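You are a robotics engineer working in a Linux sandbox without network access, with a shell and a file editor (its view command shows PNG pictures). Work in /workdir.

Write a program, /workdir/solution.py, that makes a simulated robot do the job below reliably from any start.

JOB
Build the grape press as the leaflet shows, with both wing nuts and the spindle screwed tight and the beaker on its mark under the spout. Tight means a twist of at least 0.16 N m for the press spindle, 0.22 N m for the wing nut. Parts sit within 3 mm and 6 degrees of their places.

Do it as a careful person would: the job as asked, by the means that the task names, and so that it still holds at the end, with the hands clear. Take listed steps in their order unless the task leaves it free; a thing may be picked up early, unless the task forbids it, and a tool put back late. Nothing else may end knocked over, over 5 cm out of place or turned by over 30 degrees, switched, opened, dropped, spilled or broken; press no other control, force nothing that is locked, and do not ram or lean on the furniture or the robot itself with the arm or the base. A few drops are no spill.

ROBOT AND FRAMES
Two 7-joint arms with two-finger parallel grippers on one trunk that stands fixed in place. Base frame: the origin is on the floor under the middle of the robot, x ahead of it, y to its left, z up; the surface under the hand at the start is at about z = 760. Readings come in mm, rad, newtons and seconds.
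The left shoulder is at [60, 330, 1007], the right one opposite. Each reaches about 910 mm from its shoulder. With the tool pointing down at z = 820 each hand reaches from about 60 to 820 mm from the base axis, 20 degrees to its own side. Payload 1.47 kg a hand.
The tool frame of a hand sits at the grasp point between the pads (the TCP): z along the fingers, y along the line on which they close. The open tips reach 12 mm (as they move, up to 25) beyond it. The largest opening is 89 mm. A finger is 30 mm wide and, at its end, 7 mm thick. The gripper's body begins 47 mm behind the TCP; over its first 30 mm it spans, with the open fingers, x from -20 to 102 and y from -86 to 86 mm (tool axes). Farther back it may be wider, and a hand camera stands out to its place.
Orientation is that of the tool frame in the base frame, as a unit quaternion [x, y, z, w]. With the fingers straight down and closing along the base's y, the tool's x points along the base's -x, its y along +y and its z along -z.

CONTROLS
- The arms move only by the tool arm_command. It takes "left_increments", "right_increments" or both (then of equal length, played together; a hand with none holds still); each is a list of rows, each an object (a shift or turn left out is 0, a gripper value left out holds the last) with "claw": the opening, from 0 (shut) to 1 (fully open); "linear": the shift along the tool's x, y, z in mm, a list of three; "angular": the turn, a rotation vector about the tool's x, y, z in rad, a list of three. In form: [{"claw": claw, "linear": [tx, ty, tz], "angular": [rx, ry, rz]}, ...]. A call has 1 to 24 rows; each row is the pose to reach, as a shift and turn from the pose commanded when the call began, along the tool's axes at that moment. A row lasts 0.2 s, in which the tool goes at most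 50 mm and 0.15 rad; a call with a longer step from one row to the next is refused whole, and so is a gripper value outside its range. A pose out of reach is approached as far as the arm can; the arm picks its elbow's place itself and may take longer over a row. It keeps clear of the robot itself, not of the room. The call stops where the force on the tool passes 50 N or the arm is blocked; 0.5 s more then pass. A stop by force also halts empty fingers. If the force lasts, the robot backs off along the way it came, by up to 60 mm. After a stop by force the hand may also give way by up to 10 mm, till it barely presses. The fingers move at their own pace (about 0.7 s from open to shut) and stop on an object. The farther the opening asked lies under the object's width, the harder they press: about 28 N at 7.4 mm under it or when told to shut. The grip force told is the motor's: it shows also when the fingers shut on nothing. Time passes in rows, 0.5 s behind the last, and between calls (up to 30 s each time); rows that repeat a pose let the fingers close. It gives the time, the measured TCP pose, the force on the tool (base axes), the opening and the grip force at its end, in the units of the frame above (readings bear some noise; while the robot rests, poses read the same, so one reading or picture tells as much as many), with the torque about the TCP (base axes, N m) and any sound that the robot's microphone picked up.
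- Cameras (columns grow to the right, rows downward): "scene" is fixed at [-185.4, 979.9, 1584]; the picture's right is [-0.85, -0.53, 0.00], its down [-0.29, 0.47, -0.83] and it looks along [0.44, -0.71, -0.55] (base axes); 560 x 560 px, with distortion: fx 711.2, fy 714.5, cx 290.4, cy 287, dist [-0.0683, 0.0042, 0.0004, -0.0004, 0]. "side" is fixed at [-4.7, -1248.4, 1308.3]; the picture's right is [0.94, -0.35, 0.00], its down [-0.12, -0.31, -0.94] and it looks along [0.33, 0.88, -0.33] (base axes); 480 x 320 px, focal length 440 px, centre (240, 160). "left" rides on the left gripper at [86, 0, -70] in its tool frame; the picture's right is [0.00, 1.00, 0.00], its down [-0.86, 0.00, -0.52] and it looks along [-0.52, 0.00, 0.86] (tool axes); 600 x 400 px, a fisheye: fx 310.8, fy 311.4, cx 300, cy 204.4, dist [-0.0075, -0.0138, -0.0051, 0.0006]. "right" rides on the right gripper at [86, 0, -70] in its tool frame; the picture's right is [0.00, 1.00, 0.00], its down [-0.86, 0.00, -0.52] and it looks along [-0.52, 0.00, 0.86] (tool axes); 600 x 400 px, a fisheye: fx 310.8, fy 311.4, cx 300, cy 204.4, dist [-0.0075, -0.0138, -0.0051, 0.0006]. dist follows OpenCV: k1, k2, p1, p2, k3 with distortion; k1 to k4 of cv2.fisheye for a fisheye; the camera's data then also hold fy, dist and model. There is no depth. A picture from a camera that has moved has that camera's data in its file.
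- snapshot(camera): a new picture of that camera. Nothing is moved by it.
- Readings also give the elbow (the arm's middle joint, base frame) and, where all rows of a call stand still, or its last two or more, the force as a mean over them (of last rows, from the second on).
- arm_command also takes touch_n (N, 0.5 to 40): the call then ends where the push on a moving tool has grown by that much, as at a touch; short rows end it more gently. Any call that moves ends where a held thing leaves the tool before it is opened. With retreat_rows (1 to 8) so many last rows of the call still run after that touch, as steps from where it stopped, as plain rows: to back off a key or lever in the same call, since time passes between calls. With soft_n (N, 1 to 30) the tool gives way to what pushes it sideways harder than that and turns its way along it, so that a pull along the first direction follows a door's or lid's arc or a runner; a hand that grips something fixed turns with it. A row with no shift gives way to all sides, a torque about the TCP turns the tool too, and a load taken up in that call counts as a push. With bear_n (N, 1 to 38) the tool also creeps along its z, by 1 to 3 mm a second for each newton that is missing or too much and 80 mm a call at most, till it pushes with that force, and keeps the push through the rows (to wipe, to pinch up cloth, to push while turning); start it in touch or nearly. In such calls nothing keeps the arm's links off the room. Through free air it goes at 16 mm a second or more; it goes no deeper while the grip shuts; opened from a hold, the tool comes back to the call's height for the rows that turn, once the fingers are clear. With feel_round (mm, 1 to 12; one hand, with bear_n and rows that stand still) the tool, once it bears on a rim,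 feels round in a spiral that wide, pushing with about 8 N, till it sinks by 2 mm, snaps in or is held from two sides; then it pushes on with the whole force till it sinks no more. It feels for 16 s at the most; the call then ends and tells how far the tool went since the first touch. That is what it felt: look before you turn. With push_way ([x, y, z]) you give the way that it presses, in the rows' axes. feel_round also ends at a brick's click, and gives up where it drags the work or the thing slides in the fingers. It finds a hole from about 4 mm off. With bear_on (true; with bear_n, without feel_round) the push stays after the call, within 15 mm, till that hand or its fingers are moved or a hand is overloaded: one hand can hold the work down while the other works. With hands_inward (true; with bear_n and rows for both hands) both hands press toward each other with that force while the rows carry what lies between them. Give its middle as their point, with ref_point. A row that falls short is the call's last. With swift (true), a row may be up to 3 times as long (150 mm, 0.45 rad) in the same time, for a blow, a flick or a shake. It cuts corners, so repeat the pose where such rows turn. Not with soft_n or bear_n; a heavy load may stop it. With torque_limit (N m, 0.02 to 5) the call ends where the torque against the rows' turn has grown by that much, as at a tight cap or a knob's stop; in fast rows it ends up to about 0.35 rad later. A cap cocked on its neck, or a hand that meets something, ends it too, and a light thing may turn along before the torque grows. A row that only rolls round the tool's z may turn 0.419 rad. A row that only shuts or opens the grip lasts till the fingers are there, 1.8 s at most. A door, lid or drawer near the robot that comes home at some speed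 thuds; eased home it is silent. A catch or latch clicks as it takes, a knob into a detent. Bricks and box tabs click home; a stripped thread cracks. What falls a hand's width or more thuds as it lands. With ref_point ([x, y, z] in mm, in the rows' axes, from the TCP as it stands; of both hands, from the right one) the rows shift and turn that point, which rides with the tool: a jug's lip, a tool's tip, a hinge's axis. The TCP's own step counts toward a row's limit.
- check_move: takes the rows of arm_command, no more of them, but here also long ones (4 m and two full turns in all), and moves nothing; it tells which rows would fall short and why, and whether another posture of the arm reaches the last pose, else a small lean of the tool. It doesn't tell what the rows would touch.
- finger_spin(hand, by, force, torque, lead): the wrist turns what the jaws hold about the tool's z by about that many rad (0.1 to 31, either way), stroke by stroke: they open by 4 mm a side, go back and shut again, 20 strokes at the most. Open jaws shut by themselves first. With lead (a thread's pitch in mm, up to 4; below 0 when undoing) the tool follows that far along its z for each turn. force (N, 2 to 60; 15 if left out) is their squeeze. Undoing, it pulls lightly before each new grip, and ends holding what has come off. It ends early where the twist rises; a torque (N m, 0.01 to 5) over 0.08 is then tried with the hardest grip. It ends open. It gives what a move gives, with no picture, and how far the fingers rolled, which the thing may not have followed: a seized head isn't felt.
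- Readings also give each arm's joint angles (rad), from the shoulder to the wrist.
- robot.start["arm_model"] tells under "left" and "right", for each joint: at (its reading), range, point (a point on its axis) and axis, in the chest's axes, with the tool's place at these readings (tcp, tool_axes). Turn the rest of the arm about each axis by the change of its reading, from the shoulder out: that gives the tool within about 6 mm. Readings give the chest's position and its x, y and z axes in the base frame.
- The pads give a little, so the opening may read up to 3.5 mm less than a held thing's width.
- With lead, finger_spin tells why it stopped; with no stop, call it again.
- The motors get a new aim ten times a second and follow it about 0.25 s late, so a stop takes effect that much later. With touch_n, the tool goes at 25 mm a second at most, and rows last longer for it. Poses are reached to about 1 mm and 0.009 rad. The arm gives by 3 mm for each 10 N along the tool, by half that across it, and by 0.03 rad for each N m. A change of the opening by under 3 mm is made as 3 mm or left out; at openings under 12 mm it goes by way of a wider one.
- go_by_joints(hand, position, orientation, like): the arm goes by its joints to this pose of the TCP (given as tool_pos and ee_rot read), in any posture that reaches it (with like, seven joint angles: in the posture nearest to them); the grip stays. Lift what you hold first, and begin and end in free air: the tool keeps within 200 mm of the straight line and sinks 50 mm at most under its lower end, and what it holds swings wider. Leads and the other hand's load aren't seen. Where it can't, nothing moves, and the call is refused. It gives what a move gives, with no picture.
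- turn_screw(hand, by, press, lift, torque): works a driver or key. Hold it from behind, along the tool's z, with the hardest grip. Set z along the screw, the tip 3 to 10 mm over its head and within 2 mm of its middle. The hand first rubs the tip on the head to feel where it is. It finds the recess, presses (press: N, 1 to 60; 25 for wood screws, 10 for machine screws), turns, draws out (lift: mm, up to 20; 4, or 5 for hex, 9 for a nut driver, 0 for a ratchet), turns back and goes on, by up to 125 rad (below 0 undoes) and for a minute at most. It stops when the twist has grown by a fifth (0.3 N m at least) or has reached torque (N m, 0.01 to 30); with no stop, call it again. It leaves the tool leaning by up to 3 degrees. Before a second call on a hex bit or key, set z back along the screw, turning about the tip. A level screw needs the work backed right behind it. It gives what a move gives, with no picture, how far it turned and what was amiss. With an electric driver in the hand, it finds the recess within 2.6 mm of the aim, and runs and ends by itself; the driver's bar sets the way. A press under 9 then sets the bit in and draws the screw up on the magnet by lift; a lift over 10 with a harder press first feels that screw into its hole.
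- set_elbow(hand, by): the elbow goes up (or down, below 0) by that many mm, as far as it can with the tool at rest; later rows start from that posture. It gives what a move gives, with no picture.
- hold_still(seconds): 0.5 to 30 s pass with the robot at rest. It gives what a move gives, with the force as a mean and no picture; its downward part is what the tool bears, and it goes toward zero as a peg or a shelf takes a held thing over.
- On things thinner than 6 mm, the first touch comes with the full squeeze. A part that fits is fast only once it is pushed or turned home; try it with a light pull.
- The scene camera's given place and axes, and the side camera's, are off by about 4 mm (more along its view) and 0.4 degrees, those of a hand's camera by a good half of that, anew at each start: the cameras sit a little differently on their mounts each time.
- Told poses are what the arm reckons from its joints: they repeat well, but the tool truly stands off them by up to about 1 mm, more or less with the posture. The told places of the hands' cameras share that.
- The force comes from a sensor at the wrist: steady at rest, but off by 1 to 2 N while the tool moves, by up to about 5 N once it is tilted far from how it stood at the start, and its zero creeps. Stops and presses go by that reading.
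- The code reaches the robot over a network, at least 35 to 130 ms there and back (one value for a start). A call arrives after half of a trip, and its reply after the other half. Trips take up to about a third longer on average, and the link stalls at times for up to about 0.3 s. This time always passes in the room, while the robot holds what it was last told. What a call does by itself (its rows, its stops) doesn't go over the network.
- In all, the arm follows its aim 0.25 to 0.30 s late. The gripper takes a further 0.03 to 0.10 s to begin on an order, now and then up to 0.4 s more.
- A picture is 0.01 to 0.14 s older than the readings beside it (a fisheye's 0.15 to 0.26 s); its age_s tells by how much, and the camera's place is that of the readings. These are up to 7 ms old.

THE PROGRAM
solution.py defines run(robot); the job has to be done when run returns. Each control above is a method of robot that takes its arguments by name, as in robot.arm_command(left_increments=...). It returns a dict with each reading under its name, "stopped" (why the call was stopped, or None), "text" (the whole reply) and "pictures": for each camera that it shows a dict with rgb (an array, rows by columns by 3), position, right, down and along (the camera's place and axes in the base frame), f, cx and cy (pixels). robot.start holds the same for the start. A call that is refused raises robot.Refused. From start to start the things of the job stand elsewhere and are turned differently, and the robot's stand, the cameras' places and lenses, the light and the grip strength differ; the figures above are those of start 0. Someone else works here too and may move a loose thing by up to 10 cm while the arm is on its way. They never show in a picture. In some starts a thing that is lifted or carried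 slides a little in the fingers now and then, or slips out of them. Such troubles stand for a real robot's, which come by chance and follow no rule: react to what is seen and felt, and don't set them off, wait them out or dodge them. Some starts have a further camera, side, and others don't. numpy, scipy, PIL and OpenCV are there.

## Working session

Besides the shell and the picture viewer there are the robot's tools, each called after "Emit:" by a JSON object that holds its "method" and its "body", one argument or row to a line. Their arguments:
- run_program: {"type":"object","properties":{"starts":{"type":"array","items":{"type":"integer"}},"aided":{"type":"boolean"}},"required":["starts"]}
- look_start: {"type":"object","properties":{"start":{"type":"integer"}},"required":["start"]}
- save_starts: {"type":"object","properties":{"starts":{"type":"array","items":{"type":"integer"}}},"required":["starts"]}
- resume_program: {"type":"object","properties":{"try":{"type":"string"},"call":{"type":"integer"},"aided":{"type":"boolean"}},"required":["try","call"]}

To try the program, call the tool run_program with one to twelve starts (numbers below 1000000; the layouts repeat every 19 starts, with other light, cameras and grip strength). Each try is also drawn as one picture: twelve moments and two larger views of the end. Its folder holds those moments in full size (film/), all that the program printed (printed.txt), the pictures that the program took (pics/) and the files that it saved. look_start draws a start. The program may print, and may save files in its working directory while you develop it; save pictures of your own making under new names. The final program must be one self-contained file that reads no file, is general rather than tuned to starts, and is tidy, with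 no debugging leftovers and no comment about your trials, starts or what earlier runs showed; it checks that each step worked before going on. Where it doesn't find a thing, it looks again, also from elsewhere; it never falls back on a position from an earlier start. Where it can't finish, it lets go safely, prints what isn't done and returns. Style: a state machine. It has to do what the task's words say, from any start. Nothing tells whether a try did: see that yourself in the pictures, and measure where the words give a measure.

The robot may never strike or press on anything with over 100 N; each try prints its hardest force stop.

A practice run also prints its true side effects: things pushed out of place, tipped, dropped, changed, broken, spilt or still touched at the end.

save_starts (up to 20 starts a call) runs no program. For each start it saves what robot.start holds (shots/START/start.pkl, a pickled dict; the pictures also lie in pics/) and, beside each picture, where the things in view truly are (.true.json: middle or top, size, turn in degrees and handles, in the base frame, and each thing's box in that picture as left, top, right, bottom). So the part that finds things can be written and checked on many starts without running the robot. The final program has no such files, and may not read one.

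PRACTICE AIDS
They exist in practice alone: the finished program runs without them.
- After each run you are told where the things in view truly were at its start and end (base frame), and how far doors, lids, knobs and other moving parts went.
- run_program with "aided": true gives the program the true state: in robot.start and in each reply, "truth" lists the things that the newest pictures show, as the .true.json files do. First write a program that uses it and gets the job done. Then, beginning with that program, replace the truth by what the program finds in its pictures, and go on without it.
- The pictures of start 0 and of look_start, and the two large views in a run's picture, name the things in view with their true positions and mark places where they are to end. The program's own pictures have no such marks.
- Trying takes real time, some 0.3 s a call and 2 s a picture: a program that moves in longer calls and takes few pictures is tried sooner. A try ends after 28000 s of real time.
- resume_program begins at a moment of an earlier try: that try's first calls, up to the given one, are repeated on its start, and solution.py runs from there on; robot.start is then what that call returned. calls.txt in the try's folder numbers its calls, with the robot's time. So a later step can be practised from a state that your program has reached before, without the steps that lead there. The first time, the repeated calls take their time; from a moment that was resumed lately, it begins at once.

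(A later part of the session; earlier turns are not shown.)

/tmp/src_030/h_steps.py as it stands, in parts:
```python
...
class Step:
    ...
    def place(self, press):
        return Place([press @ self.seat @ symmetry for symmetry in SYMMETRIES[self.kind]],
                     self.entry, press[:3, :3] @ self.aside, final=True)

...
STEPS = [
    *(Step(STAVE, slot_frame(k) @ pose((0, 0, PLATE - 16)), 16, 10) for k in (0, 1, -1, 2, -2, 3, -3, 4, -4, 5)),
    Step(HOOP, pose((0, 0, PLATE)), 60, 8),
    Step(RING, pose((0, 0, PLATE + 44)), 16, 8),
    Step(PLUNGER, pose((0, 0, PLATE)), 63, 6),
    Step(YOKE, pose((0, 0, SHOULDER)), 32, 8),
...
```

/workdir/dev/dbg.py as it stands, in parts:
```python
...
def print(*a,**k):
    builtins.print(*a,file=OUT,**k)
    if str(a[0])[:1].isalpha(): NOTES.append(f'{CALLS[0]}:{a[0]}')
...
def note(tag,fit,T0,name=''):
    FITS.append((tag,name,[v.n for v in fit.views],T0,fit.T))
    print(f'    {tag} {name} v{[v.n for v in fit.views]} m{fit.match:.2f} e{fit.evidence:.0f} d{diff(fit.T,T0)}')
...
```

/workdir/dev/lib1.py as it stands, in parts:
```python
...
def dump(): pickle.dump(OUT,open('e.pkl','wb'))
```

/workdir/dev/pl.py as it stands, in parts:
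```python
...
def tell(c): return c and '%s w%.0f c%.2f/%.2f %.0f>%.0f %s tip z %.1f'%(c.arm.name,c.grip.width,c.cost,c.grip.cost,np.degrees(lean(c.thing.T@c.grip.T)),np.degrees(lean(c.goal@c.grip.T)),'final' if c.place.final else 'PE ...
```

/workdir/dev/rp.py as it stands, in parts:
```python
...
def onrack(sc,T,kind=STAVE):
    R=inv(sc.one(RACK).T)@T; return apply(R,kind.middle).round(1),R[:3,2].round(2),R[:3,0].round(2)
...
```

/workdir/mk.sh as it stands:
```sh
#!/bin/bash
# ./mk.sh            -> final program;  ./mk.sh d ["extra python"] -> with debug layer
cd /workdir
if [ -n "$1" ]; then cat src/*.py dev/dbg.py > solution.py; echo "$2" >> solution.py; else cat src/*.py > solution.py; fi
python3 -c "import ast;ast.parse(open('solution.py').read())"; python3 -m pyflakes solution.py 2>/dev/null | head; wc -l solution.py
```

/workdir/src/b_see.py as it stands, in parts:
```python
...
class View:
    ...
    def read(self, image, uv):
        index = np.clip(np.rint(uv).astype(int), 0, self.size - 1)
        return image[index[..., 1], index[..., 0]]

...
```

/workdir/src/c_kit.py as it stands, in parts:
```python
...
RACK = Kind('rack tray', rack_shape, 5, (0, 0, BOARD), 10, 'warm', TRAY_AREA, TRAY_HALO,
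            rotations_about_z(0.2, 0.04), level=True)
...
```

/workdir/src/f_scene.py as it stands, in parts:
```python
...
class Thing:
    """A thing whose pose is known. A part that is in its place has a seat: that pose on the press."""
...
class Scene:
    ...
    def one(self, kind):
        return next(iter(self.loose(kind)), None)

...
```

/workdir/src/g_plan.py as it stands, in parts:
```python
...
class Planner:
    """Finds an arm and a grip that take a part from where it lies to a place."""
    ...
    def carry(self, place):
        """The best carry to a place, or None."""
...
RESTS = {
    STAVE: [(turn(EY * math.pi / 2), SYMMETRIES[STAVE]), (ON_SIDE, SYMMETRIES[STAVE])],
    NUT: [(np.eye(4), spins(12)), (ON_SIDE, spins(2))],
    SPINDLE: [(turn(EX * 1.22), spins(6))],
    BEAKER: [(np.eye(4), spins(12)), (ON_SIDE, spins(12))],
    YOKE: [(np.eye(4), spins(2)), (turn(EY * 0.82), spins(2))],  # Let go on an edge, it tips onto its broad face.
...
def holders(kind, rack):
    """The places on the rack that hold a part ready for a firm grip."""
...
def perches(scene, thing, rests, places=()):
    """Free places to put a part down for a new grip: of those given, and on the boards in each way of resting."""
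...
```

```bash
cd /workdir && export OPENBLAS_NUM_THREADS=1 && cat > /tmp/sp.py <<'E'
import sys
sys.argv=['x','spindle','16','1','1']
src=open('/workdir/dev/cover.py').read().split("    th=sc.note(kind,T); t0")[0]+"    break\n"
exec(src)
th=sc.note(kind,T); pickle.dump((s,k,T),open('/tmp/bad_spindle.pkl','wb'))
print(s,onrack(sc,T,kind))
pl=Planner(arms,sc,th,0.3)
t0=time.time(); c=pl.carry(STEPS[k].place(pr)); print('direct',c and tell(c),time.time()-t0,len(pl.blocked),flush=True)
free=perches(sc,th,[],holders(kind,sc.one(RACK).T))
P=perches(sc,th,RESTS[kind],free); print(len(P))
for p in P[:5]:
    t0=time.time(); c=pl.carry(p); print(p.poses[0][:3,3].round(),c and tell(c),round(time.time()-t0),len(pl.blocked),flush=True)
    if c:
        t0=time.time(); on=Planner(arms,sc,Thing(kind,c.goal),0.3,but=[th]).carry(STEPS[k].place(pr)); print('  onward',on and tell(on),round(time.time()-t0),flush=True)
E
timeout -s INT 500 python3 /tmp/sp.py 2>&1 | tail -20 | cut -c1-200
```

```text
11 (array([  52.3, -126.3,  796.9]), array([-0.3 ,  0.89,  0.34]), array([-0.95, -0.32, -0.  ]))
direct None 29.969937562942505 30135
25
[604. 115. 828.] None 14 30328
[ 423. -366.  795.] None 7 35222
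[ 420. -368.  795.] None 6 35222
[ 420. -372.  795.] None 6 35222
[ 423. -374.  795.] None 6 35222
```

```bash
cd /workdir && export OPENBLAS_NUM_THREADS=1 && (V=1 nohup timeout -s INT 2400 python3 dev/cover.py spindle 16 1 3 > /tmp/cov_sp1.txt 2>&1 &) ; ./mk.sh && python3 /tmp/lint.py; awk 'length>120' src/*.py; rm -rf /tmp/src_033; cp -r src /tmp/src_033
```

```text
2423 solution.py
undefined []
unused []
unread attrs []
```

Emit:
{"method": "run_program", "body": {
  "starts": [131,132,133,134,135,136,137,138,139,140,141,142]
}}

```text
start 131: the program ran to its end; ended at 1580 s after 861 calls; force stops 0; side effects: none; picture: runs/033_start131/film.png
truly, at the start (base frame, mm): grape press base middle [562.0, -112.0, 862.0], turned -90.0 degrees; oak stave middle [428.0, 274.0, 808.0], turned -90.0 degrees; oak stave middle [428.0, 222.0, 808.0], turned -90.0 degrees; oak stave middle [428.0, 170.0, 808.0], turned -90.0 degrees; oak stave middle [428.0, 118.0, 808.0], turned -90.0 degrees; oak stave middle [428.0, 66.0, 808.0], turned -90.0 degrees; oak stave middle [483.0, 274.0, 808.0], turned -90.0 degrees; oak stave middle [483.0, 222.0, 808.0], turned -90.0 degrees; oak stave middle [483.0, 170.0, 808.0], turned -90.0 degrees; oak stave middle [483.0, 118.0, 808.0], turned -90.0 degrees; oak stave middle [483.0, 66.0, 808.0], turned -90.0 degrees; pressing plunger middle [643.0, 240.0, 808.0], turned -90.0 degrees; press yoke middle [543.0, 170.0, 779.0], turned -90.0 degrees; lower hoop middle [459.0, -352.0, 778.0], turned 75.0 degrees; top ring middle [631.0, -372.0, 779.0], turned -90.0 degrees; juice beaker middle [621.0, -525.0, 790.0], turned 58.0 degrees
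truly, at the end (base frame, mm): grape press base middle [562.0, -112.0, 862.0], turned -90.0 degrees; oak stave middle [537.0, -112.0, 856.0], turned 90.0 degrees; oak stave middle [547.0, -80.0, 856.0], turned -126.0 degrees; oak stave middle [575.0, -59.0, 856.0], turned 18.0 degrees; oak stave middle [610.0, -59.0, 856.0], turned -18.0 degrees; oak stave middle [638.0, -79.0, 856.0], turned -54.0 degrees; oak stave middle [547.0, -144.0, 856.0], turned 126.0 degrees; oak stave middle [575.0, -165.0, 856.0], turned 162.0 degrees; oak stave middle [610.0, -165.0, 856.0], turned 18.0 degrees; oak stave middle [637.0, -145.0, 856.0], turned 54.0 degrees; oak stave middle [648.0, -112.0, 856.0], turned -90.0 degrees; pressing plunger middle [593.0, -114.0, 872.0], turned 102.0 degrees; press yoke middle [593.0, -112.0, 941.0], turned -90.0 degrees; lower hoop middle [593.0, -112.0, 842.0], turned 0.0 degrees; top ring middle [593.0, -114.0, 887.0], turned -1.0 degrees; juice beaker middle [475.0, -111.0, 790.0], turned -33.0 degrees
lower hoop, align: it has shifted in the fingers
lower hoop, align: it has shifted in the fingers
The grape press is built.

start 132: the program ran to its end; ended at 1509 s after 833 calls; force stops 0; side effects: none; picture: runs/033_start132/film.png
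truly, at the start (base frame, mm): grape press base middle [460.0, -238.0, 862.0], turned -91.0 degrees; oak stave middle [325.0, 173.0, 808.0], turned -90.0 degrees; oak stave middle [325.0, 121.0, 808.0], turned -90.0 degrees; oak stave middle [324.0, 69.0, 808.0], turned -90.0 degrees; oak stave middle [324.0, 17.0, 808.0], turned -90.0 degrees; oak stave middle [324.0, -35.0, 808.0], turned -90.0 degrees; oak stave middle [380.0, 173.0, 808.0], turned -90.0 degrees; oak stave middle [380.0, 121.0, 808.0], turned -90.0 degrees; oak stave middle [379.0, 69.0, 808.0], turned -90.0 degrees; oak stave middle [379.0, 17.0, 808.0], turned -90.0 degrees; oak stave middle [379.0, -35.0, 808.0], turned -90.0 degrees; pressing plunger middle [540.0, 138.0, 808.0], turned -90.0 degrees; press yoke middle [439.0, 68.0, 779.0], turned -90.0 degrees; lower hoop middle [375.0, -472.0, 778.0], turned -90.0 degrees; top ring middle [531.0, -472.0, 779.0], turned -90.0 degrees; juice beaker middle [497.0, -663.0, 783.0], turned -14.0 degrees
truly, at the end (base frame, mm): grape press base middle [461.0, -238.0, 862.0], turned -92.0 degrees; oak stave middle [435.0, -237.0, 856.0], turned 89.0 degrees; oak stave middle [447.0, -204.0, 856.0], turned -128.0 degrees; oak stave middle [475.0, -185.0, 856.0], turned 17.0 degrees; oak stave middle [510.0, -185.0, 856.0], turned -19.0 degrees; oak stave middle [537.0, -206.0, 856.0], turned -55.0 degrees; oak stave middle [445.0, -270.0, 856.0], turned 124.0 degrees; oak stave middle [472.0, -291.0, 856.0], turned 160.0 degrees; oak stave middle [506.0, -292.0, 856.0], turned 16.0 degrees; oak stave middle [535.0, -272.0, 856.0], turned 53.0 degrees; oak stave middle [547.0, -240.0, 856.0], turned -91.0 degrees; pressing plunger middle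 [491.0, -238.0, 872.0], turned -36.0 degrees; press yoke middle [491.0, -239.0, 941.0], turned -92.0 degrees; lower hoop middle [492.0, -238.0, 842.0], turned 179.0 degrees; top ring middle [492.0, -240.0, 887.0], turned 178.0 degrees; juice beaker middle [374.0, -235.0, 790.0], turned 49.0 degrees
wing nut, transport: the right arm was stopped on its way
The grape press is built.

start 133: the program ran to its end; ended at 1561 s after 922 calls; force stops 0; side effects: none; picture: runs/033_start133/film.png
truly, at the start (base frame, mm): grape press base middle [384.0, -22.0, 862.0], turned -97.0 degrees; oak stave middle [278.0, 374.0, 808.0], turned -90.0 degrees; oak stave middle [278.0, 322.0, 808.0], turned -90.0 degrees; oak stave middle [278.0, 270.0, 808.0], turned -90.0 degrees; oak stave middle [278.0, 218.0, 808.0], turned -90.0 degrees; oak stave middle [278.0, 166.0, 808.0], turned -90.0 degrees; oak stave middle [333.0, 374.0, 808.0], turned -90.0 degrees; oak stave middle [333.0, 322.0, 808.0], turned -90.0 degrees; oak stave middle [333.0, 270.0, 808.0], turned -90.0 degrees; oak stave middle [333.0, 218.0, 808.0], turned -90.0 degrees; oak stave middle [333.0, 166.0, 808.0], turned -90.0 degrees; pressing plunger middle [493.0, 340.0, 808.0], turned -90.0 degrees; press yoke middle [393.0, 270.0, 779.0], turned -90.0 degrees; lower hoop middle [325.0, -272.0, 778.0], turned -90.0 degrees; top ring middle [481.0, -272.0, 779.0], turned -90.0 degrees; juice beaker middle [488.0, -411.0, 790.0], turned -90.0 degrees
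truly, at the end (base frame, mm): grape press base middle [384.0, -22.0, 862.0], turned -98.0 degrees; oak stave middle [358.0, -18.0, 856.0], turned 82.0 degrees; oak stave middle [374.0, 13.0, 856.0], turned -134.0 degrees; oak stave middle [404.0, 30.0, 856.0], turned -169.0 degrees; oak stave middle [438.0, 25.0, 856.0], turned -26.0 degrees; oak stave middle [463.0, 1.0, 856.0], turned -62.0 degrees; oak stave middle [364.0, -52.0, 856.0], turned 119.0 degrees; oak stave middle [390.0, -76.0, 856.0], turned 154.0 degrees; oak stave middle [424.0, -81.0, 856.0], turned 11.0 degrees; oak stave middle [454.0, -64.0, 856.0], turned 46.0 degrees; oak stave middle [469.0, -32.0, 856.0], turned -97.0 degrees; pressing plunger middle [413.0, -26.0, 872.0], turned -88.0 degrees; press yoke middle [413.0, -25.0, 941.0], turned -97.0 degrees; lower hoop middle [414.0, -26.0, 842.0], turned -8.0 degrees; top ring middle [413.0, -25.0, 887.0], turned 172.0 degrees; juice beaker middle [297.0, -10.0, 790.0], turned -101.0 degrees
wing nut, approach: it is not where it was
spindle, approach: it is not where it was
The grape press is built.

start 134: the program ran to its end; ended at 1707 s after 979 calls; force stops 0; side effects: none; picture: runs/033_start134/film.png
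truly, at the start (base frame, mm): grape press base middle [466.0, -128.0, 862.0], turned -87.0 degrees; oak stave middle [330.0, 260.0, 808.0], turned -89.0 degrees; oak stave middle [331.0, 208.0, 808.0], turned -89.0 degrees; oak stave middle [332.0, 156.0, 808.0], turned -89.0 degrees; oak stave middle [333.0, 104.0, 808.0], turned -89.0 degrees; oak stave middle [334.0, 52.0, 808.0], turned -89.0 degrees; oak stave middle [385.0, 261.0, 808.0], turned -89.0 degrees; oak stave middle [386.0, 209.0, 808.0], turned -89.0 degrees; oak stave middle [387.0, 157.0, 808.0], turned -89.0 degrees; oak stave middle [388.0, 105.0, 808.0], turned -89.0 degrees; oak stave middle [389.0, 53.0, 808.0], turned -89.0 degrees; pressing plunger middle [567.0, 266.0, 808.0], turned 101.0 degrees; press yoke middle [447.0, 158.0, 779.0], turned -89.0 degrees; lower hoop middle [375.0, -372.0, 778.0], turned -90.0 degrees; top ring middle [531.0, -372.0, 779.0], turned -90.0 degrees; juice beaker middle [516.0, -524.0, 790.0], turned 158.0 degrees
truly, at the end (base frame, mm): grape press base middle [466.0, -129.0, 862.0], turned -87.0 degrees; oak stave middle [441.0, -130.0, 856.0], turned 93.0 degrees; oak stave middle [450.0, -96.0, 856.0], turned -123.0 degrees; oak stave middle [476.0, -75.0, 856.0], turned 21.0 degrees; oak stave middle [511.0, -73.0, 856.0], turned 164.0 degrees; oak stave middle [540.0, -92.0, 856.0], turned -52.0 degrees; oak stave middle [453.0, -162.0, 856.0], turned 129.0 degrees; oak stave middle [481.0, -181.0, 856.0], turned 165.0 degrees; oak stave middle [516.0, -180.0, 856.0], turned 20.0 degrees; oak stave middle [542.0, -158.0, 856.0], turned 57.0 degrees; oak stave middle [552.0, -124.0, 856.0], turned -87.0 degrees; pressing plunger middle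 [496.0, -128.0, 872.0], turned 99.0 degrees; press yoke middle [497.0, -128.0, 941.0], turned -88.0 degrees; lower hoop middle [496.0, -128.0, 842.0], turned -177.0 degrees; top ring middle [497.0, -129.0, 887.0], turned -178.0 degrees; juice beaker middle [378.0, -132.0, 790.0], turned -79.0 degrees
stave, transport: the right arm was stopped on its way
stave, align: it has shifted in the fingers
stave, transport: the right arm was stopped on its way
wing nut, transport: the right arm was stopped on its way
beaker, transport: the right arm was stopped on its way
The grape press is built.

start 135: the program ran to its end; ended at 1539 s after 843 calls; force stops 0; side effects: none; picture: runs/033_start135/film.png
truly, at the start (base frame, mm): grape press base middle [416.0, -73.0, 862.0], turned -94.0 degrees; oak stave middle [278.0, 324.0, 808.0], turned -90.0 degrees; oak stave middle [278.0, 272.0, 808.0], turned -90.0 degrees; oak stave middle [278.0, 220.0, 808.0], turned -90.0 degrees; oak stave middle [278.0, 168.0, 808.0], turned -90.0 degrees; oak stave middle [278.0, 116.0, 808.0], turned -90.0 degrees; oak stave middle [333.0, 324.0, 808.0], turned -90.0 degrees; oak stave middle [333.0, 272.0, 808.0], turned -90.0 degrees; oak stave middle [333.0, 220.0, 808.0], turned -90.0 degrees; oak stave middle [333.0, 168.0, 808.0], turned -90.0 degrees; oak stave middle [333.0, 116.0, 808.0], turned -90.0 degrees; pressing plunger middle [489.0, 304.0, 808.0], turned 8.0 degrees; press yoke middle [393.0, 220.0, 779.0], turned -90.0 degrees; lower hoop middle [288.0, -306.0, 778.0], turned 162.0 degrees; top ring middle [481.0, -322.0, 779.0], turned -90.0 degrees; juice beaker middle [481.0, -504.0, 786.0], turned -122.0 degrees
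truly, at the end (base frame, mm): grape press base middle [417.0, -73.0, 862.0], turned -94.0 degrees; oak stave middle [391.0, -71.0, 856.0], turned 86.0 degrees; oak stave middle [404.0, -40.0, 856.0], turned -130.0 degrees; oak stave middle [433.0, -21.0, 856.0], turned -166.0 degrees; oak stave middle [467.0, -23.0, 856.0], turned 158.0 degrees; oak stave middle [494.0, -45.0, 856.0], turned -58.0 degrees; oak stave middle [399.0, -105.0, 856.0], turned 122.0 degrees; oak stave middle [426.0, -127.0, 856.0], turned 158.0 degrees; oak stave middle [460.0, -129.0, 856.0], turned 14.0 degrees; oak stave middle [490.0, -112.0, 856.0], turned 50.0 degrees; oak stave middle [503.0, -79.0, 856.0], turned -94.0 degrees; pressing plunger middle [446.0, -76.0, 872.0], turned 6.0 degrees; press yoke middle [447.0, -75.0, 941.0], turned -94.0 degrees; lower hoop middle [448.0, -75.0, 842.0], turned -4.0 degrees; top ring middle [447.0, -76.0, 887.0], turned 175.0 degrees; juice beaker middle [329.0, -67.0, 790.0], turned 79.0 degrees
lower hoop, approach: the left arm was stopped on its way
wing nut, transport: the right arm was stopped on its way
beaker, transport: the right arm was stopped on its way
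The grape press is built.

start 136: the program ran to its end; ended at 1288 s after 768 calls; force stops 0; side effects: none; picture: runs/033_start136/film.png
truly, at the start (base frame, mm): grape press base middle [400.0, -132.0, 862.0], turned -91.0 degrees; oak stave middle [286.0, 276.0, 808.0], turned -92.0 degrees; oak stave middle [284.0, 224.0, 808.0], turned -92.0 degrees; oak stave middle [282.0, 172.0, 808.0], turned -92.0 degrees; oak stave middle [280.0, 120.0, 808.0], turned -92.0 degrees; oak stave middle [278.0, 68.0, 808.0], turned -92.0 degrees; oak stave middle [341.0, 273.0, 808.0], turned -92.0 degrees; oak stave middle [339.0, 221.0, 808.0], turned -92.0 degrees; oak stave middle [337.0, 169.0, 808.0], turned -92.0 degrees; oak stave middle [335.0, 118.0, 808.0], turned -92.0 degrees; oak stave middle [333.0, 66.0, 808.0], turned -92.0 degrees; pressing plunger middle [497.0, 248.0, 808.0], turned 169.0 degrees; press yoke middle [397.0, 167.0, 779.0], turned -92.0 degrees; lower hoop middle [287.0, -363.0, 778.0], turned 10.0 degrees; top ring middle [481.0, -377.0, 779.0], turned -91.0 degrees; juice beaker middle [477.0, -559.0, 785.0], turned 13.0 degrees
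truly, at the end (base frame, mm): grape press base middle [400.0, -132.0, 862.0], turned -91.0 degrees; oak stave middle [374.0, -132.0, 856.0], turned 89.0 degrees; oak stave middle [385.0, -99.0, 856.0], turned -127.0 degrees; oak stave middle [413.0, -79.0, 856.0], turned -163.0 degrees; oak stave middle [448.0, -80.0, 856.0], turned -19.0 degrees; oak stave middle [475.0, -101.0, 856.0], turned -55.0 degrees; oak stave middle [384.0, -165.0, 856.0], turned 125.0 degrees; oak stave middle [412.0, -186.0, 856.0], turned 161.0 degrees; oak stave middle [447.0, -186.0, 856.0], turned 17.0 degrees; oak stave middle [474.0, -167.0, 856.0], turned 53.0 degrees; oak stave middle [486.0, -134.0, 856.0], turned -90.0 degrees; pressing plunger middle [430.0, -134.0, 872.0], turned 172.0 degrees; press yoke middle [431.0, -134.0, 941.0], turned 89.0 degrees; lower hoop middle [431.0, -133.0, 842.0], turned 179.0 degrees; top ring middle [431.0, -133.0, 887.0], turned 179.0 degrees; juice beaker middle [313.0, -131.0, 790.0], turned 116.0 degrees
spindle, approach: it is not where it was
The grape press is built.

start 137: the program ran to its end; ended at 1335 s after 754 calls; force stops 0; side effects: none; picture: runs/033_start137/film.png
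truly, at the start (base frame, mm): grape press base middle [473.0, -171.0, 862.0], turned -90.0 degrees; oak stave middle [325.0, 219.0, 808.0], turned -90.0 degrees; oak stave middle [326.0, 167.0, 808.0], turned -90.0 degrees; oak stave middle [326.0, 115.0, 808.0], turned -90.0 degrees; oak stave middle [326.0, 63.0, 808.0], turned -90.0 degrees; oak stave middle [327.0, 11.0, 808.0], turned -90.0 degrees; oak stave middle [380.0, 219.0, 808.0], turned -90.0 degrees; oak stave middle [381.0, 167.0, 808.0], turned -90.0 degrees; oak stave middle [381.0, 115.0, 808.0], turned -90.0 degrees; oak stave middle [381.0, 63.0, 808.0], turned -90.0 degrees; oak stave middle [382.0, 11.0, 808.0], turned -90.0 degrees; pressing plunger middle [548.0, 149.0, 808.0], turned -25.0 degrees; press yoke middle [441.0, 116.0, 779.0], turned -90.0 degrees; lower hoop middle [323.0, -421.0, 778.0], turned -92.0 degrees; top ring middle [535.0, -394.0, 779.0], turned -166.0 degrees; juice beaker middle [539.0, -608.0, 784.0], turned -173.0 degrees
truly, at the end (base frame, mm): grape press base middle [474.0, -170.0, 862.0], turned -90.0 degrees; oak stave middle [448.0, -170.0, 856.0], turned 90.0 degrees; oak stave middle [459.0, -137.0, 856.0], turned -126.0 degrees; oak stave middle [487.0, -117.0, 856.0], turned 18.0 degrees; oak stave middle [522.0, -117.0, 856.0], turned -18.0 degrees; oak stave middle [549.0, -137.0, 856.0], turned -54.0 degrees; oak stave middle [459.0, -203.0, 856.0], turned 126.0 degrees; oak stave middle [487.0, -223.0, 856.0], turned 162.0 degrees; oak stave middle [521.0, -223.0, 856.0], turned 18.0 degrees; oak stave middle [549.0, -203.0, 856.0], turned 54.0 degrees; oak stave middle [560.0, -170.0, 856.0], turned -90.0 degrees; pressing plunger middle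 [506.0, -169.0, 872.0], turned -26.0 degrees; press yoke middle [505.0, -171.0, 941.0], turned -90.0 degrees; lower hoop middle [505.0, -171.0, 842.0], turned 180.0 degrees; top ring middle [505.0, -171.0, 887.0], turned 179.0 degrees; juice beaker middle [387.0, -170.0, 790.0], turned -105.0 degrees
The grape press is built.

start 138: the program ran to its end; ended at 1330 s after 776 calls; force stops 0; side effects: none; picture: runs/033_start138/film.png
truly, at the start (base frame, mm): grape press base middle [489.0, -132.0, 862.0], turned -92.0 degrees; oak stave middle [382.0, 289.0, 808.0], turned -93.0 degrees; oak stave middle [380.0, 237.0, 808.0], turned -93.0 degrees; oak stave middle [377.0, 185.0, 808.0], turned -93.0 degrees; oak stave middle [374.0, 133.0, 808.0], turned -93.0 degrees; oak stave middle [372.0, 81.0, 808.0], turned -93.0 degrees; oak stave middle [437.0, 286.0, 808.0], turned -93.0 degrees; oak stave middle [435.0, 234.0, 808.0], turned -93.0 degrees; oak stave middle [432.0, 182.0, 808.0], turned -93.0 degrees; oak stave middle [429.0, 130.0, 808.0], turned -93.0 degrees; oak stave middle [427.0, 78.0, 808.0], turned -93.0 degrees; pressing plunger middle [593.0, 257.0, 808.0], turned 98.0 degrees; press yoke middle [492.0, 179.0, 779.0], turned -93.0 degrees; lower hoop middle [426.0, -381.0, 778.0], turned -89.0 degrees; top ring middle [582.0, -378.0, 779.0], turned -89.0 degrees; juice beaker middle [551.0, -563.0, 785.0], turned -28.0 degrees
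truly, at the end (base frame, mm): grape press base middle [490.0, -132.0, 862.0], turned -92.0 degrees; oak stave middle [464.0, -131.0, 856.0], turned 88.0 degrees; oak stave middle [476.0, -99.0, 856.0], turned -128.0 degrees; oak stave middle [504.0, -79.0, 856.0], turned 16.0 degrees; oak stave middle [539.0, -80.0, 856.0], turned -20.0 degrees; oak stave middle [566.0, -101.0, 856.0], turned -56.0 degrees; oak stave middle [474.0, -165.0, 856.0], turned 124.0 degrees; oak stave middle [501.0, -185.0, 856.0], turned 160.0 degrees; oak stave middle [536.0, -187.0, 856.0], turned 16.0 degrees; oak stave middle [564.0, -167.0, 856.0], turned 53.0 degrees; oak stave middle [576.0, -135.0, 856.0], turned -92.0 degrees; pressing plunger middle [520.0, -133.0, 872.0], turned 68.0 degrees; press yoke middle [521.0, -133.0, 941.0], turned 88.0 degrees; lower hoop middle [520.0, -133.0, 842.0], turned -2.0 degrees; top ring middle [520.0, -132.0, 887.0], turned 179.0 degrees; juice beaker middle [402.0, -129.0, 790.0], turned 63.0 degrees
spindle, approach: it is not where it was
The grape press is built.

start 139: the program ran to its end; ended at 2530 s after 1431 calls; force stops 0; side effects: none; picture: runs/033_start139/film.png
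truly, at the start (base frame, mm): grape press base middle [485.0, -52.0, 862.0], turned -91.0 degrees; oak stave middle [378.0, 324.0, 808.0], turned -90.0 degrees; oak stave middle [378.0, 272.0, 808.0], turned -90.0 degrees; oak stave middle [378.0, 220.0, 808.0], turned -90.0 degrees; oak stave middle [378.0, 168.0, 808.0], turned -90.0 degrees; oak stave middle [378.0, 116.0, 808.0], turned -90.0 degrees; oak stave middle [433.0, 324.0, 808.0], turned -90.0 degrees; oak stave middle [433.0, 272.0, 808.0], turned -90.0 degrees; oak stave middle [433.0, 220.0, 808.0], turned -90.0 degrees; oak stave middle [433.0, 168.0, 808.0], turned -90.0 degrees; oak stave middle [433.0, 116.0, 808.0], turned -90.0 degrees; pressing plunger middle [622.0, 332.0, 808.0], turned 174.0 degrees; press yoke middle [493.0, 220.0, 779.0], turned -90.0 degrees; lower hoop middle [425.0, -322.0, 778.0], turned -90.0 degrees; top ring middle [581.0, -322.0, 779.0], turned -90.0 degrees; juice beaker middle [588.0, -461.0, 790.0], turned -90.0 degrees
truly, at the end (base frame, mm): grape press base middle [485.0, -52.0, 862.0], turned -91.0 degrees; oak stave middle [459.0, -52.0, 856.0], turned 89.0 degrees; oak stave middle [471.0, -19.0, 856.0], turned -127.0 degrees; oak stave middle [498.0, 1.0, 856.0], turned 17.0 degrees; oak stave middle [534.0, 0.0, 856.0], turned -19.0 degrees; oak stave middle [561.0, -20.0, 856.0], turned -55.0 degrees; oak stave middle [469.0, -84.0, 856.0], turned 125.0 degrees; oak stave middle [497.0, -105.0, 856.0], turned 161.0 degrees; oak stave middle [532.0, -105.0, 856.0], turned 17.0 degrees; oak stave middle [560.0, -86.0, 856.0], turned 53.0 degrees; oak stave middle [571.0, -53.0, 856.0], turned -92.0 degrees; pressing plunger middle [516.0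, -52.0, 872.0], turned 170.0 degrees; press yoke middle [515.0, -53.0, 941.0], turned 89.0 degrees; lower hoop middle [515.0, -52.0, 842.0], turned 179.0 degrees; top ring middle [515.0, -51.0, 887.0], turned 178.0 degrees; juice beaker middle [588.0, -460.0, 790.0], turned -90.0 degrees
plunger, transport: the left arm was stopped on its way
yoke, transport: the left arm was stopped on its way
wing nut, transport: the right arm was stopped on its way
spindle, check: it does not sit right
spindle, screw: the thread does not take
spindle, screw: the thread does not take
spindle, screw: the thread does not take
spindle, screw: the thread does not take
spindle, screw: the thread does not take
spindle, screw: the thread does not take
spindle, screw: the thread does not take
spindle, screw: the thread does not take
spindle, screw: the thread does not take
spindle, screw: the thread does not take
spindle, screw: the thread does not take
spindle, screw: the thread does not take
spindle, screw: the thread does not take
Not done: spindle, beaker

start 140: the program ran to its end; ended at 1841 s after 978 calls; force stops 0; side effects: none; picture: runs/033_start140/film.png
truly, at the start (base frame, mm): grape press base middle [450.0, -28.0, 862.0], turned -87.0 degrees; oak stave middle [328.0, 374.0, 808.0], turned -90.0 degrees; oak stave middle [328.0, 322.0, 808.0], turned -90.0 degrees; oak stave middle [328.0, 270.0, 808.0], turned -90.0 degrees; oak stave middle [328.0, 218.0, 808.0], turned -90.0 degrees; oak stave middle [328.0, 166.0, 808.0], turned -90.0 degrees; oak stave middle [383.0, 374.0, 808.0], turned -90.0 degrees; oak stave middle [383.0, 322.0, 808.0], turned -90.0 degrees; oak stave middle [383.0, 270.0, 808.0], turned -90.0 degrees;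 oak stave middle [383.0, 218.0, 808.0], turned -90.0 degrees; oak stave middle [383.0, 166.0, 808.0], turned -90.0 degrees; pressing plunger middle [543.0, 340.0, 808.0], turned -90.0 degrees; press yoke middle [443.0, 270.0, 779.0], turned -90.0 degrees; lower hoop middle [375.0, -272.0, 778.0], turned -90.0 degrees; top ring middle [531.0, -272.0, 779.0], turned -90.0 degrees; juice beaker middle [537.0, -428.0, 790.0], turned 22.0 degrees
truly, at the end (base frame, mm): grape press base middle [450.0, -28.0, 862.0], turned -87.0 degrees; oak stave middle [424.0, -30.0, 856.0], turned -87.0 degrees; oak stave middle [433.0, 4.0, 856.0], turned -123.0 degrees; oak stave middle [460.0, 25.0, 856.0], turned 21.0 degrees; oak stave middle [494.0, 27.0, 856.0], turned -15.0 degrees; oak stave middle [523.0, 9.0, 856.0], turned -51.0 degrees; oak stave middle [436.0, -62.0, 856.0], turned -51.0 degrees; oak stave middle [465.0, -81.0, 856.0], turned 165.0 degrees; oak stave middle [500.0, -79.0, 856.0], turned 21.0 degrees; oak stave middle [527.0, -57.0, 856.0], turned 57.0 degrees; oak stave middle [536.0, -24.0, 856.0], turned -87.0 degrees; pressing plunger middle [480.0, -28.0, 872.0], turned -81.0 degrees; press yoke middle [480.0, -28.0, 941.0], turned -87.0 degrees; lower hoop middle [480.0, -26.0, 842.0], turned -177.0 degrees; top ring middle [480.0, -28.0, 887.0], turned -178.0 degrees; juice beaker middle [362.0, -33.0, 790.0], turned -9.0 degrees
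wing nut, seat: it has left the fingers
wing nut, grasp: the fingers met something
wing nut, grasp: the fingers met something
wing nut, grasp: the fingers met something
wing nut, grasp: it has left the fingers
The grape press is built.

start 141: the program ran to its end; ended at 1421 s after 810 calls; force stops 0; side effects: none; picture: runs/033_start141/film.png
truly, at the start (base frame, mm): grape press base middle [513.0, -178.0, 862.0], turned -94.0 degrees; oak stave middle [378.0, 224.0, 808.0], turned -90.0 degrees; oak stave middle [378.0, 172.0, 808.0], turned -90.0 degrees; oak stave middle [378.0, 120.0, 808.0], turned -90.0 degrees; oak stave middle [378.0, 68.0, 808.0], turned -90.0 degrees; oak stave middle [378.0, 16.0, 808.0], turned -90.0 degrees; oak stave middle [433.0, 224.0, 808.0], turned -90.0 degrees; oak stave middle [433.0, 172.0, 808.0], turned -90.0 degrees; oak stave middle [433.0, 120.0, 808.0], turned -90.0 degrees; oak stave middle [433.0, 68.0, 808.0], turned -90.0 degrees; oak stave middle [433.0, 16.0, 808.0], turned -90.0 degrees; pressing plunger middle [593.0, 190.0, 808.0], turned -90.0 degrees; press yoke middle [493.0, 120.0, 779.0], turned -90.0 degrees; lower hoop middle [425.0, -422.0, 778.0], turned -90.0 degrees; top ring middle [581.0, -422.0, 779.0], turned -90.0 degrees; juice beaker middle [588.0, -561.0, 790.0], turned -90.0 degrees
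truly, at the end (base frame, mm): grape press base middle [513.0, -179.0, 862.0], turned -94.0 degrees; oak stave middle [487.0, -176.0, 856.0], turned 86.0 degrees; oak stave middle [500.0, -145.0, 856.0], turned -130.0 degrees; oak stave middle [530.0, -127.0, 856.0], turned 14.0 degrees; oak stave middle [564.0, -129.0, 856.0], turned -22.0 degrees; oak stave middle [590.0, -151.0, 856.0], turned -58.0 degrees; oak stave middle [495.0, -210.0, 856.0], turned 122.0 degrees; oak stave middle [522.0, -232.0, 856.0], turned 158.0 degrees; oak stave middle [556.0, -235.0, 856.0], turned 14.0 degrees; oak stave middle [585.0, -216.0, 856.0], turned 50.0 degrees; oak stave middle [598.0, -184.0, 856.0], turned -94.0 degrees; pressing plunger middle [543.0, -180.0, 872.0], turned 90.0 degrees; press yoke middle [543.0, -181.0, 941.0], turned -94.0 degrees; lower hoop middle [543.0, -181.0, 842.0], turned -4.0 degrees; top ring middle [543.0, -182.0, 887.0], turned 174.0 degrees; juice beaker middle [425.0, -171.0, 790.0], turned 174.0 degrees
wing nut, approach: it is not where it was
The grape press is built.

start 142: the program ran to its end; ended at 1450 s after 856 calls; force stops 0; side effects: none; picture: runs/033_start142/film.png
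truly, at the start (base frame, mm): grape press base middle [423.0, -70.0, 862.0], turned -90.0 degrees; oak stave middle [273.0, 326.0, 808.0], turned -90.0 degrees; oak stave middle [273.0, 274.0, 808.0], turned -90.0 degrees; oak stave middle [273.0, 222.0, 808.0], turned -90.0 degrees; oak stave middle [273.0, 170.0, 808.0], turned -90.0 degrees; oak stave middle [273.0, 118.0, 808.0], turned -90.0 degrees; oak stave middle [328.0, 326.0, 808.0], turned -90.0 degrees; oak stave middle [328.0, 274.0, 808.0], turned -90.0 degrees; oak stave middle [328.0, 222.0, 808.0], turned -90.0 degrees; oak stave middle [328.0, 170.0, 808.0], turned -90.0 degrees; oak stave middle [328.0, 118.0, 808.0], turned -90.0 degrees; pressing plunger middle [513.0, 277.0, 808.0], turned 102.0 degrees; press yoke middle [388.0, 222.0, 779.0], turned -90.0 degrees; lower hoop middle [276.0, -329.0, 778.0], turned 70.0 degrees; top ring middle [486.0, -337.0, 779.0], turned -89.0 degrees; juice beaker middle [476.0, -493.0, 790.0], turned -177.0 degrees
truly, at the end (base frame, mm): grape press base middle [423.0, -70.0, 862.0], turned -90.0 degrees; oak stave middle [397.0, -70.0, 856.0], turned -90.0 degrees; oak stave middle [407.0, -37.0, 856.0], turned -126.0 degrees; oak stave middle [435.0, -17.0, 856.0], turned 18.0 degrees; oak stave middle [470.0, -17.0, 856.0], turned 162.0 degrees; oak stave middle [498.0, -38.0, 856.0], turned -55.0 degrees; oak stave middle [407.0, -103.0, 856.0], turned 126.0 degrees; oak stave middle [435.0, -123.0, 856.0], turned 162.0 degrees; oak stave middle [469.0, -123.0, 856.0], turned 18.0 degrees; oak stave middle [497.0, -104.0, 856.0], turned 54.0 degrees; oak stave middle [509.0, -70.0, 856.0], turned -90.0 degrees; pressing plunger middle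 [453.0, -71.0, 872.0], turned 110.0 degrees; press yoke middle [452.0, -70.0, 941.0], turned -90.0 degrees; lower hoop middle [453.0, -70.0, 842.0], turned 0.0 degrees; top ring middle [453.0, -69.0, 887.0], turned 179.0 degrees; juice beaker middle [334.0, -69.0, 790.0], turned 64.0 degrees
wing nut, check: it does not sit right
The grape press is built.
```

```bash
cd /workdir && cat runs/033_start139/printed.txt | head -30; ls runs/033_start139/pics | wc -l; ls runs/033_start139/pics | tail -150 | grep png | tr '\n' ' '; cat /tmp/cov_sp1.txt | cut -c1-200 | tail
```

```text
plunger, transport: the left arm was stopped on its way
yoke, transport: the left arm was stopped on its way
wing nut, transport: the right arm was stopped on its way
spindle, check: it does not sit right
spindle, screw: the thread does not take
spindle, screw: the thread does not take
spindle, screw: the thread does not take
spindle, screw: the thread does not take
spindle, screw: the thread does not take
spindle, screw: the thread does not take
spindle, screw: the thread does not take
spindle, screw: the thread does not take
spindle, screw: the thread does not take
spindle, screw: the thread does not take
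spindle, screw: the thread does not take
spindle, screw: the thread does not take
spindle, screw: the thread does not take
Not done: spindle, beaker
386
367_right.png 370_right.png 375_right.png 387_right.png 396_right.png 402_left.png 415_left.png 418_left.png 421_left.png 424_left.png 427_left.png 431_left.png 438_right.png 446_right.png 456_right.png 464_left.png 478_left.png 481_left.png 484_left.png 487_left.png 490_left.png 493_left.png 501_right.png 510_right.png 518_right.png 524_right.png 536_right.png 539_right.png 543_right.png 547_right.png 550_right.png 553_right.png 557_right.png 566_right.png 578_right.png 581_right.png 584_right.png 587_right.png 590_right.png 593_right.png 600_left.png 609_left.png 621_left.png 624_left.png 629_left.png 636_right.png 645_right.png 656_right.png 659_right.png 662_right.png 669_left.png 679_left.png 687_left.png 693_left.png 770_left.png 776_right.png 788_right.png 799_right.png 803_right.png 807_right.png 811_right.png 820_right.png 828_right.png 833_right.png 905_right.png 912_left.png 920_left.png 965_left.png 969_left.png 972_left.png 975_left.png 978_left.png 981_left.png 984_left.png 988_left.png case 11 [  2. 164. 797.] [-0.3   0.89  0.34]
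BAD 11 [  2. 164. 797.] rack [  52. -126.  797.] [-0.3  0.9  0.3] ['NONE'] 808
case 13 [ 55. 184. 797.] [0.82 0.46 0.34]
ok  13 [ 55. 184. 797.] rack [ 105. -104.  797.] [0.8 0.5 0.3] ['w52 c1.69/0.51 29>60'] 8
case 11 [ 50. 188. 797.] [0.53 0.78 0.34]
ok  11 [ 50. 188. 797.] rack [ 101. -102.  797.] [0.5 0.8 0.3] ['w52 c1.24/0.16 41>30'] 0
```

View /workdir/runs/033_start139/film.png

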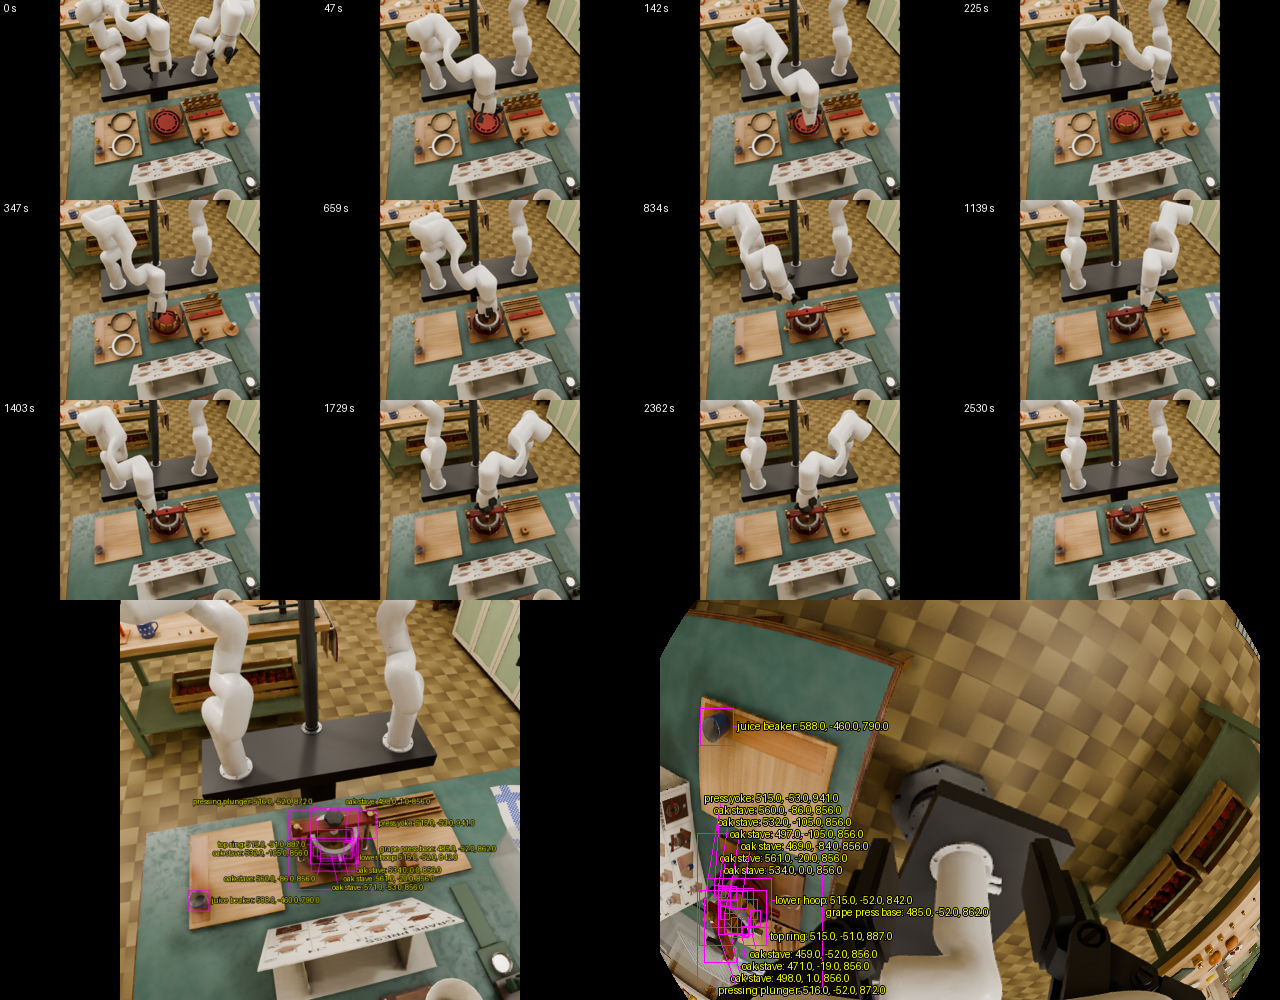

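```bash
cd /workdir && ls runs/033_start139/pics | grep png | sort -n | awk '{printf "%d:%s ", NR-5, $1}' | tr ' ' '\n' | tail -75 | tr '\n' ' '; echo; cat dev/cs.py; sed -n 905,975p runs/033_start139/calls.txt | cut -c1-160
```

```text
114:811_right.png 115:820_right.png 116:828_right.png 117:833_right.png 118:905_right.png 119:912_left.png 120:920_left.png 121:965_left.png 122:969_left.png 123:972_left.png 124:975_left.png 125:978_left.png 126:981_left.png 127:984_left.png 128:988_left.png 129:1018_left.png 130:1021_left.png 131:1024_left.png 132:1028_left.png 133:1058_left.png 134:1061_left.png 135:1064_left.png 136:1067_left.png 137:1070_left.png 138:1073_left.png 139:1077_left.png 140:1103_left.png 141:1106_left.png 142:1109_left.png 143:1113_left.png 144:1138_left.png 145:1141_left.png 146:1144_left.png 147:1148_left.png 148:1173_left.png 149:1176_left.png 150:1179_left.png 151:1183_left.png 152:1186_left.png 153:1189_left.png 154:1193_left.png 155:1218_left.png 156:1221_left.png 157:1224_left.png 158:1228_left.png 159:1258_left.png 160:1261_left.png 161:1264_left.png 162:1268_left.png 163:1298_left.png 164:1301_left.png 165:1304_left.png 166:1307_left.png 167:1310_left.png 168:1313_left.png 169:1317_left.png 170:1342_left.png 171:1345_left.png 172:1348_left.png 173:1352_left.png 174:1382_left.png 175:1385_left.png 176:1388_left.png 177:1392_left.png 178:1422_left.png 179:1425_left.png 180:1428_left.png 181:1431_left.png 182:1434_left.png 183:1437_left.png 184:1441_left.png 185:1466_left.png 186:1469_left.png 187:1472_left.png 188:1476_left.png 
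# cs.py RUN first last step [cols] : contact sheet of a run's hand pictures
import sys,glob,cv2,json,numpy as np,os
run=glob.glob(f'/workdir/runs/{sys.argv[1]}*')[0]; fs=sorted(glob.glob(run+'/pics/*.png'),key=lambda f:int(os.path.basename(f).split('_')[0]))
fs=[f for f in fs if not os.path.basename(f).startswith('000')]
if len(sys.argv)==2: print(len(fs),' '.join(os.path.basename(f)[:-4] for f in fs)); sys.exit()
idx=[int(x) for x in sys.argv[2].split(',')] if ',' in sys.argv[2] else range(*map(int,sys.argv[2].split(':')))
cols=int(sys.argv[3]) if len(sys.argv)>3 else 5; w=1800//cols; ims=[]
for i in idx:
    if i>=len(fs): break
    im=cv2.imread(fs[i]); im=(255*(im/255.)**0.75).astype(np.uint8); im=cv2.resize(im,(w,w*2//3),interpolation=cv2.INTER_AREA if w<600 else cv2.INTER_CUBIC)
    cv2.putText(im,f'{i} {os.path.basename(fs[i])[:-4]}',(4,16),0,0.55,(255,255,255),2); ims.append(im)
while len(ims)%cols: ims.append(ims[0]*0)
cv2.imwrite('/workdir/pics/a.png',np.vstack([np.hstack(ims[i:i+cols]) for i in range(0,len(ims),cols)]))
905 1526.1 s hold_still
906 1526.2 s snapshot
907 1528.3 s go_by_joints
908 1529.3 s hold_still
909 1529.4 s snapshot
910 1531.3 s go_by_joints
911 1532.4 s hold_still
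912 1532.4 s snapshot
913 1534.6 s go_by_joints
914 1535.7 s hold_still
915 1535.7 s snapshot
916 1538.2 s go_by_joints
917 1539.3 s hold_still
918 1539.3 s snapshot
919 1541.4 s go_by_joints
920 1542.5 s hold_still
921 1542.5 s snapshot
922 1546.8 s go_by_joints
923 1548.0 s arm_command
924 1549.1 s hold_still
925 1549.1 s snapshot
926 1550.1 s arm_command
927 1550.9 s arm_command
928 1553.3 s arm_command
929 1555.0 s arm_command
930 1559.3 s arm_command
931 1560.6 s arm_command
932 1563.5 s arm_command
933 1565.0 s arm_command
934 1569.7 s arm_command
935 1571.2 s arm_command
936 1574.0 s arm_command
937 1575.6 s arm_command
938 1580.3 s arm_command
939 1581.7 s arm_command
940 1584.5 s arm_command
941 1586.1 s arm_command
942 1590.7 s arm_command
943 1591.5 s arm_command
944 1594.3 s arm_command
945 1595.9 s arm_command
946 1600.5 s arm_command
947 1601.5 s arm_command
948 1604.3 s arm_command
949 1605.1 s arm_command
950 1606.3 s arm_command
951 1608.0 s go_by_joints
952 1609.2 s arm_command
953 1610.2 s hold_still
954 1610.3 s snapshot
955 1614.0 s go_by_joints
956 1615.0 s hold_still
957 1615.1 s snapshot
958 1617.2 s go_by_joints
959 1618.2 s hold_still
960 1618.3 s snapshot
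961 1623.9 s go_by_joints
962 1624.9 s arm_command
963 1626.0 s hold_still
964 1626.0 s snapshot
965 1627.0 s arm_command
966 1627.8 s arm_command
967 1630.2 s arm_command
968 1631.9 s arm_command
969 1636.3 s arm_command
970 1637.7 s arm_command
971 1640.5 s arm_command
972 1642.0 s arm_command
973 1646.6 s arm_command
974 1647.4 s arm_command
975 1650.3 s arm_command
```

```bash
cd /workdir && python3 dev/cs.py 033_start139 | tr ' ' '\n' | tail -n +2 | awk '{printf "%d:%s ", NR-1, $1}' | tr ' ' '\n' | sed -n 112,135p | tr '\n' ' '; python3 dev/cs.py 033_start139 118:133:1 3; sed -n 850,906p runs/033_start139/calls.txt | tr '\n' ';'
```

```text
111:799_right 112:803_right 113:807_right 114:811_right 115:820_right 116:828_right 117:833_right 118:905_right 119:912_left 120:920_left 121:965_left 122:969_left 123:972_left 124:975_left 125:978_left 126:981_left 127:984_left 128:988_left 129:1018_left 130:1021_left 131:1024_left 132:1028_left 133:1058_left 134:1061_left 850 1459.5 s snapshot;851 1461.3 s arm_command;852 1462.1 s arm_command;853 1464.5 s arm_command;854 1466.3 s arm_command;855 1467.9 s arm_command;856 1472.1 s arm_command;857 1473.2 s hold_still;858 1473.2 s snapshot;859 1474.4 s arm_command;860 1475.5 s arm_command;861 1476.4 s arm_command;862 1477.7 s arm_command;863 1478.7 s arm_command;864 1479.7 s arm_command;865 1480.5 s arm_command;866 1481.3 s arm_command;867 1482.5 s arm_command;868 1483.6 s arm_command;869 1484.5 s arm_command;870 1485.4 s arm_command;871 1486.2 s arm_command;872 1487.6 s arm_command;873 1488.7 s arm_command;874 1489.6 s arm_command;875 1490.5 s arm_command;876 1491.3 s arm_command;877 1492.6 s arm_command;878 1493.7 s arm_command;879 1494.5 s arm_command;880 1495.5 s arm_command;881 1496.3 s arm_command;882 1497.6 s arm_command;883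 1498.7 s arm_command;884 1499.6 s arm_command;885 1501.4 s arm_command;886 1502.2 s arm_command;887 1503.6 s arm_command;888 1504.7 s arm_command;889 1505.6 s arm_command;890 1506.9 s arm_command;891 1507.7 s arm_command;892 1509.1 s arm_command;893 1510.2 s arm_command;894 1511.1 s arm_command;895 1512.0 s arm_command;896 1512.9 s arm_command;897 1515.8 s arm_command;898 1517.0 s arm_command;899 1518.4 s arm_command;900 1519.8 s arm_command;901 1520.9 s hold_still;902 1521.0 s snapshot;903 1523.9 s go_by_joints;904 1525.1 s arm_command;905 1526.1 s hold_still;906 1526.2 s snapshot;
```

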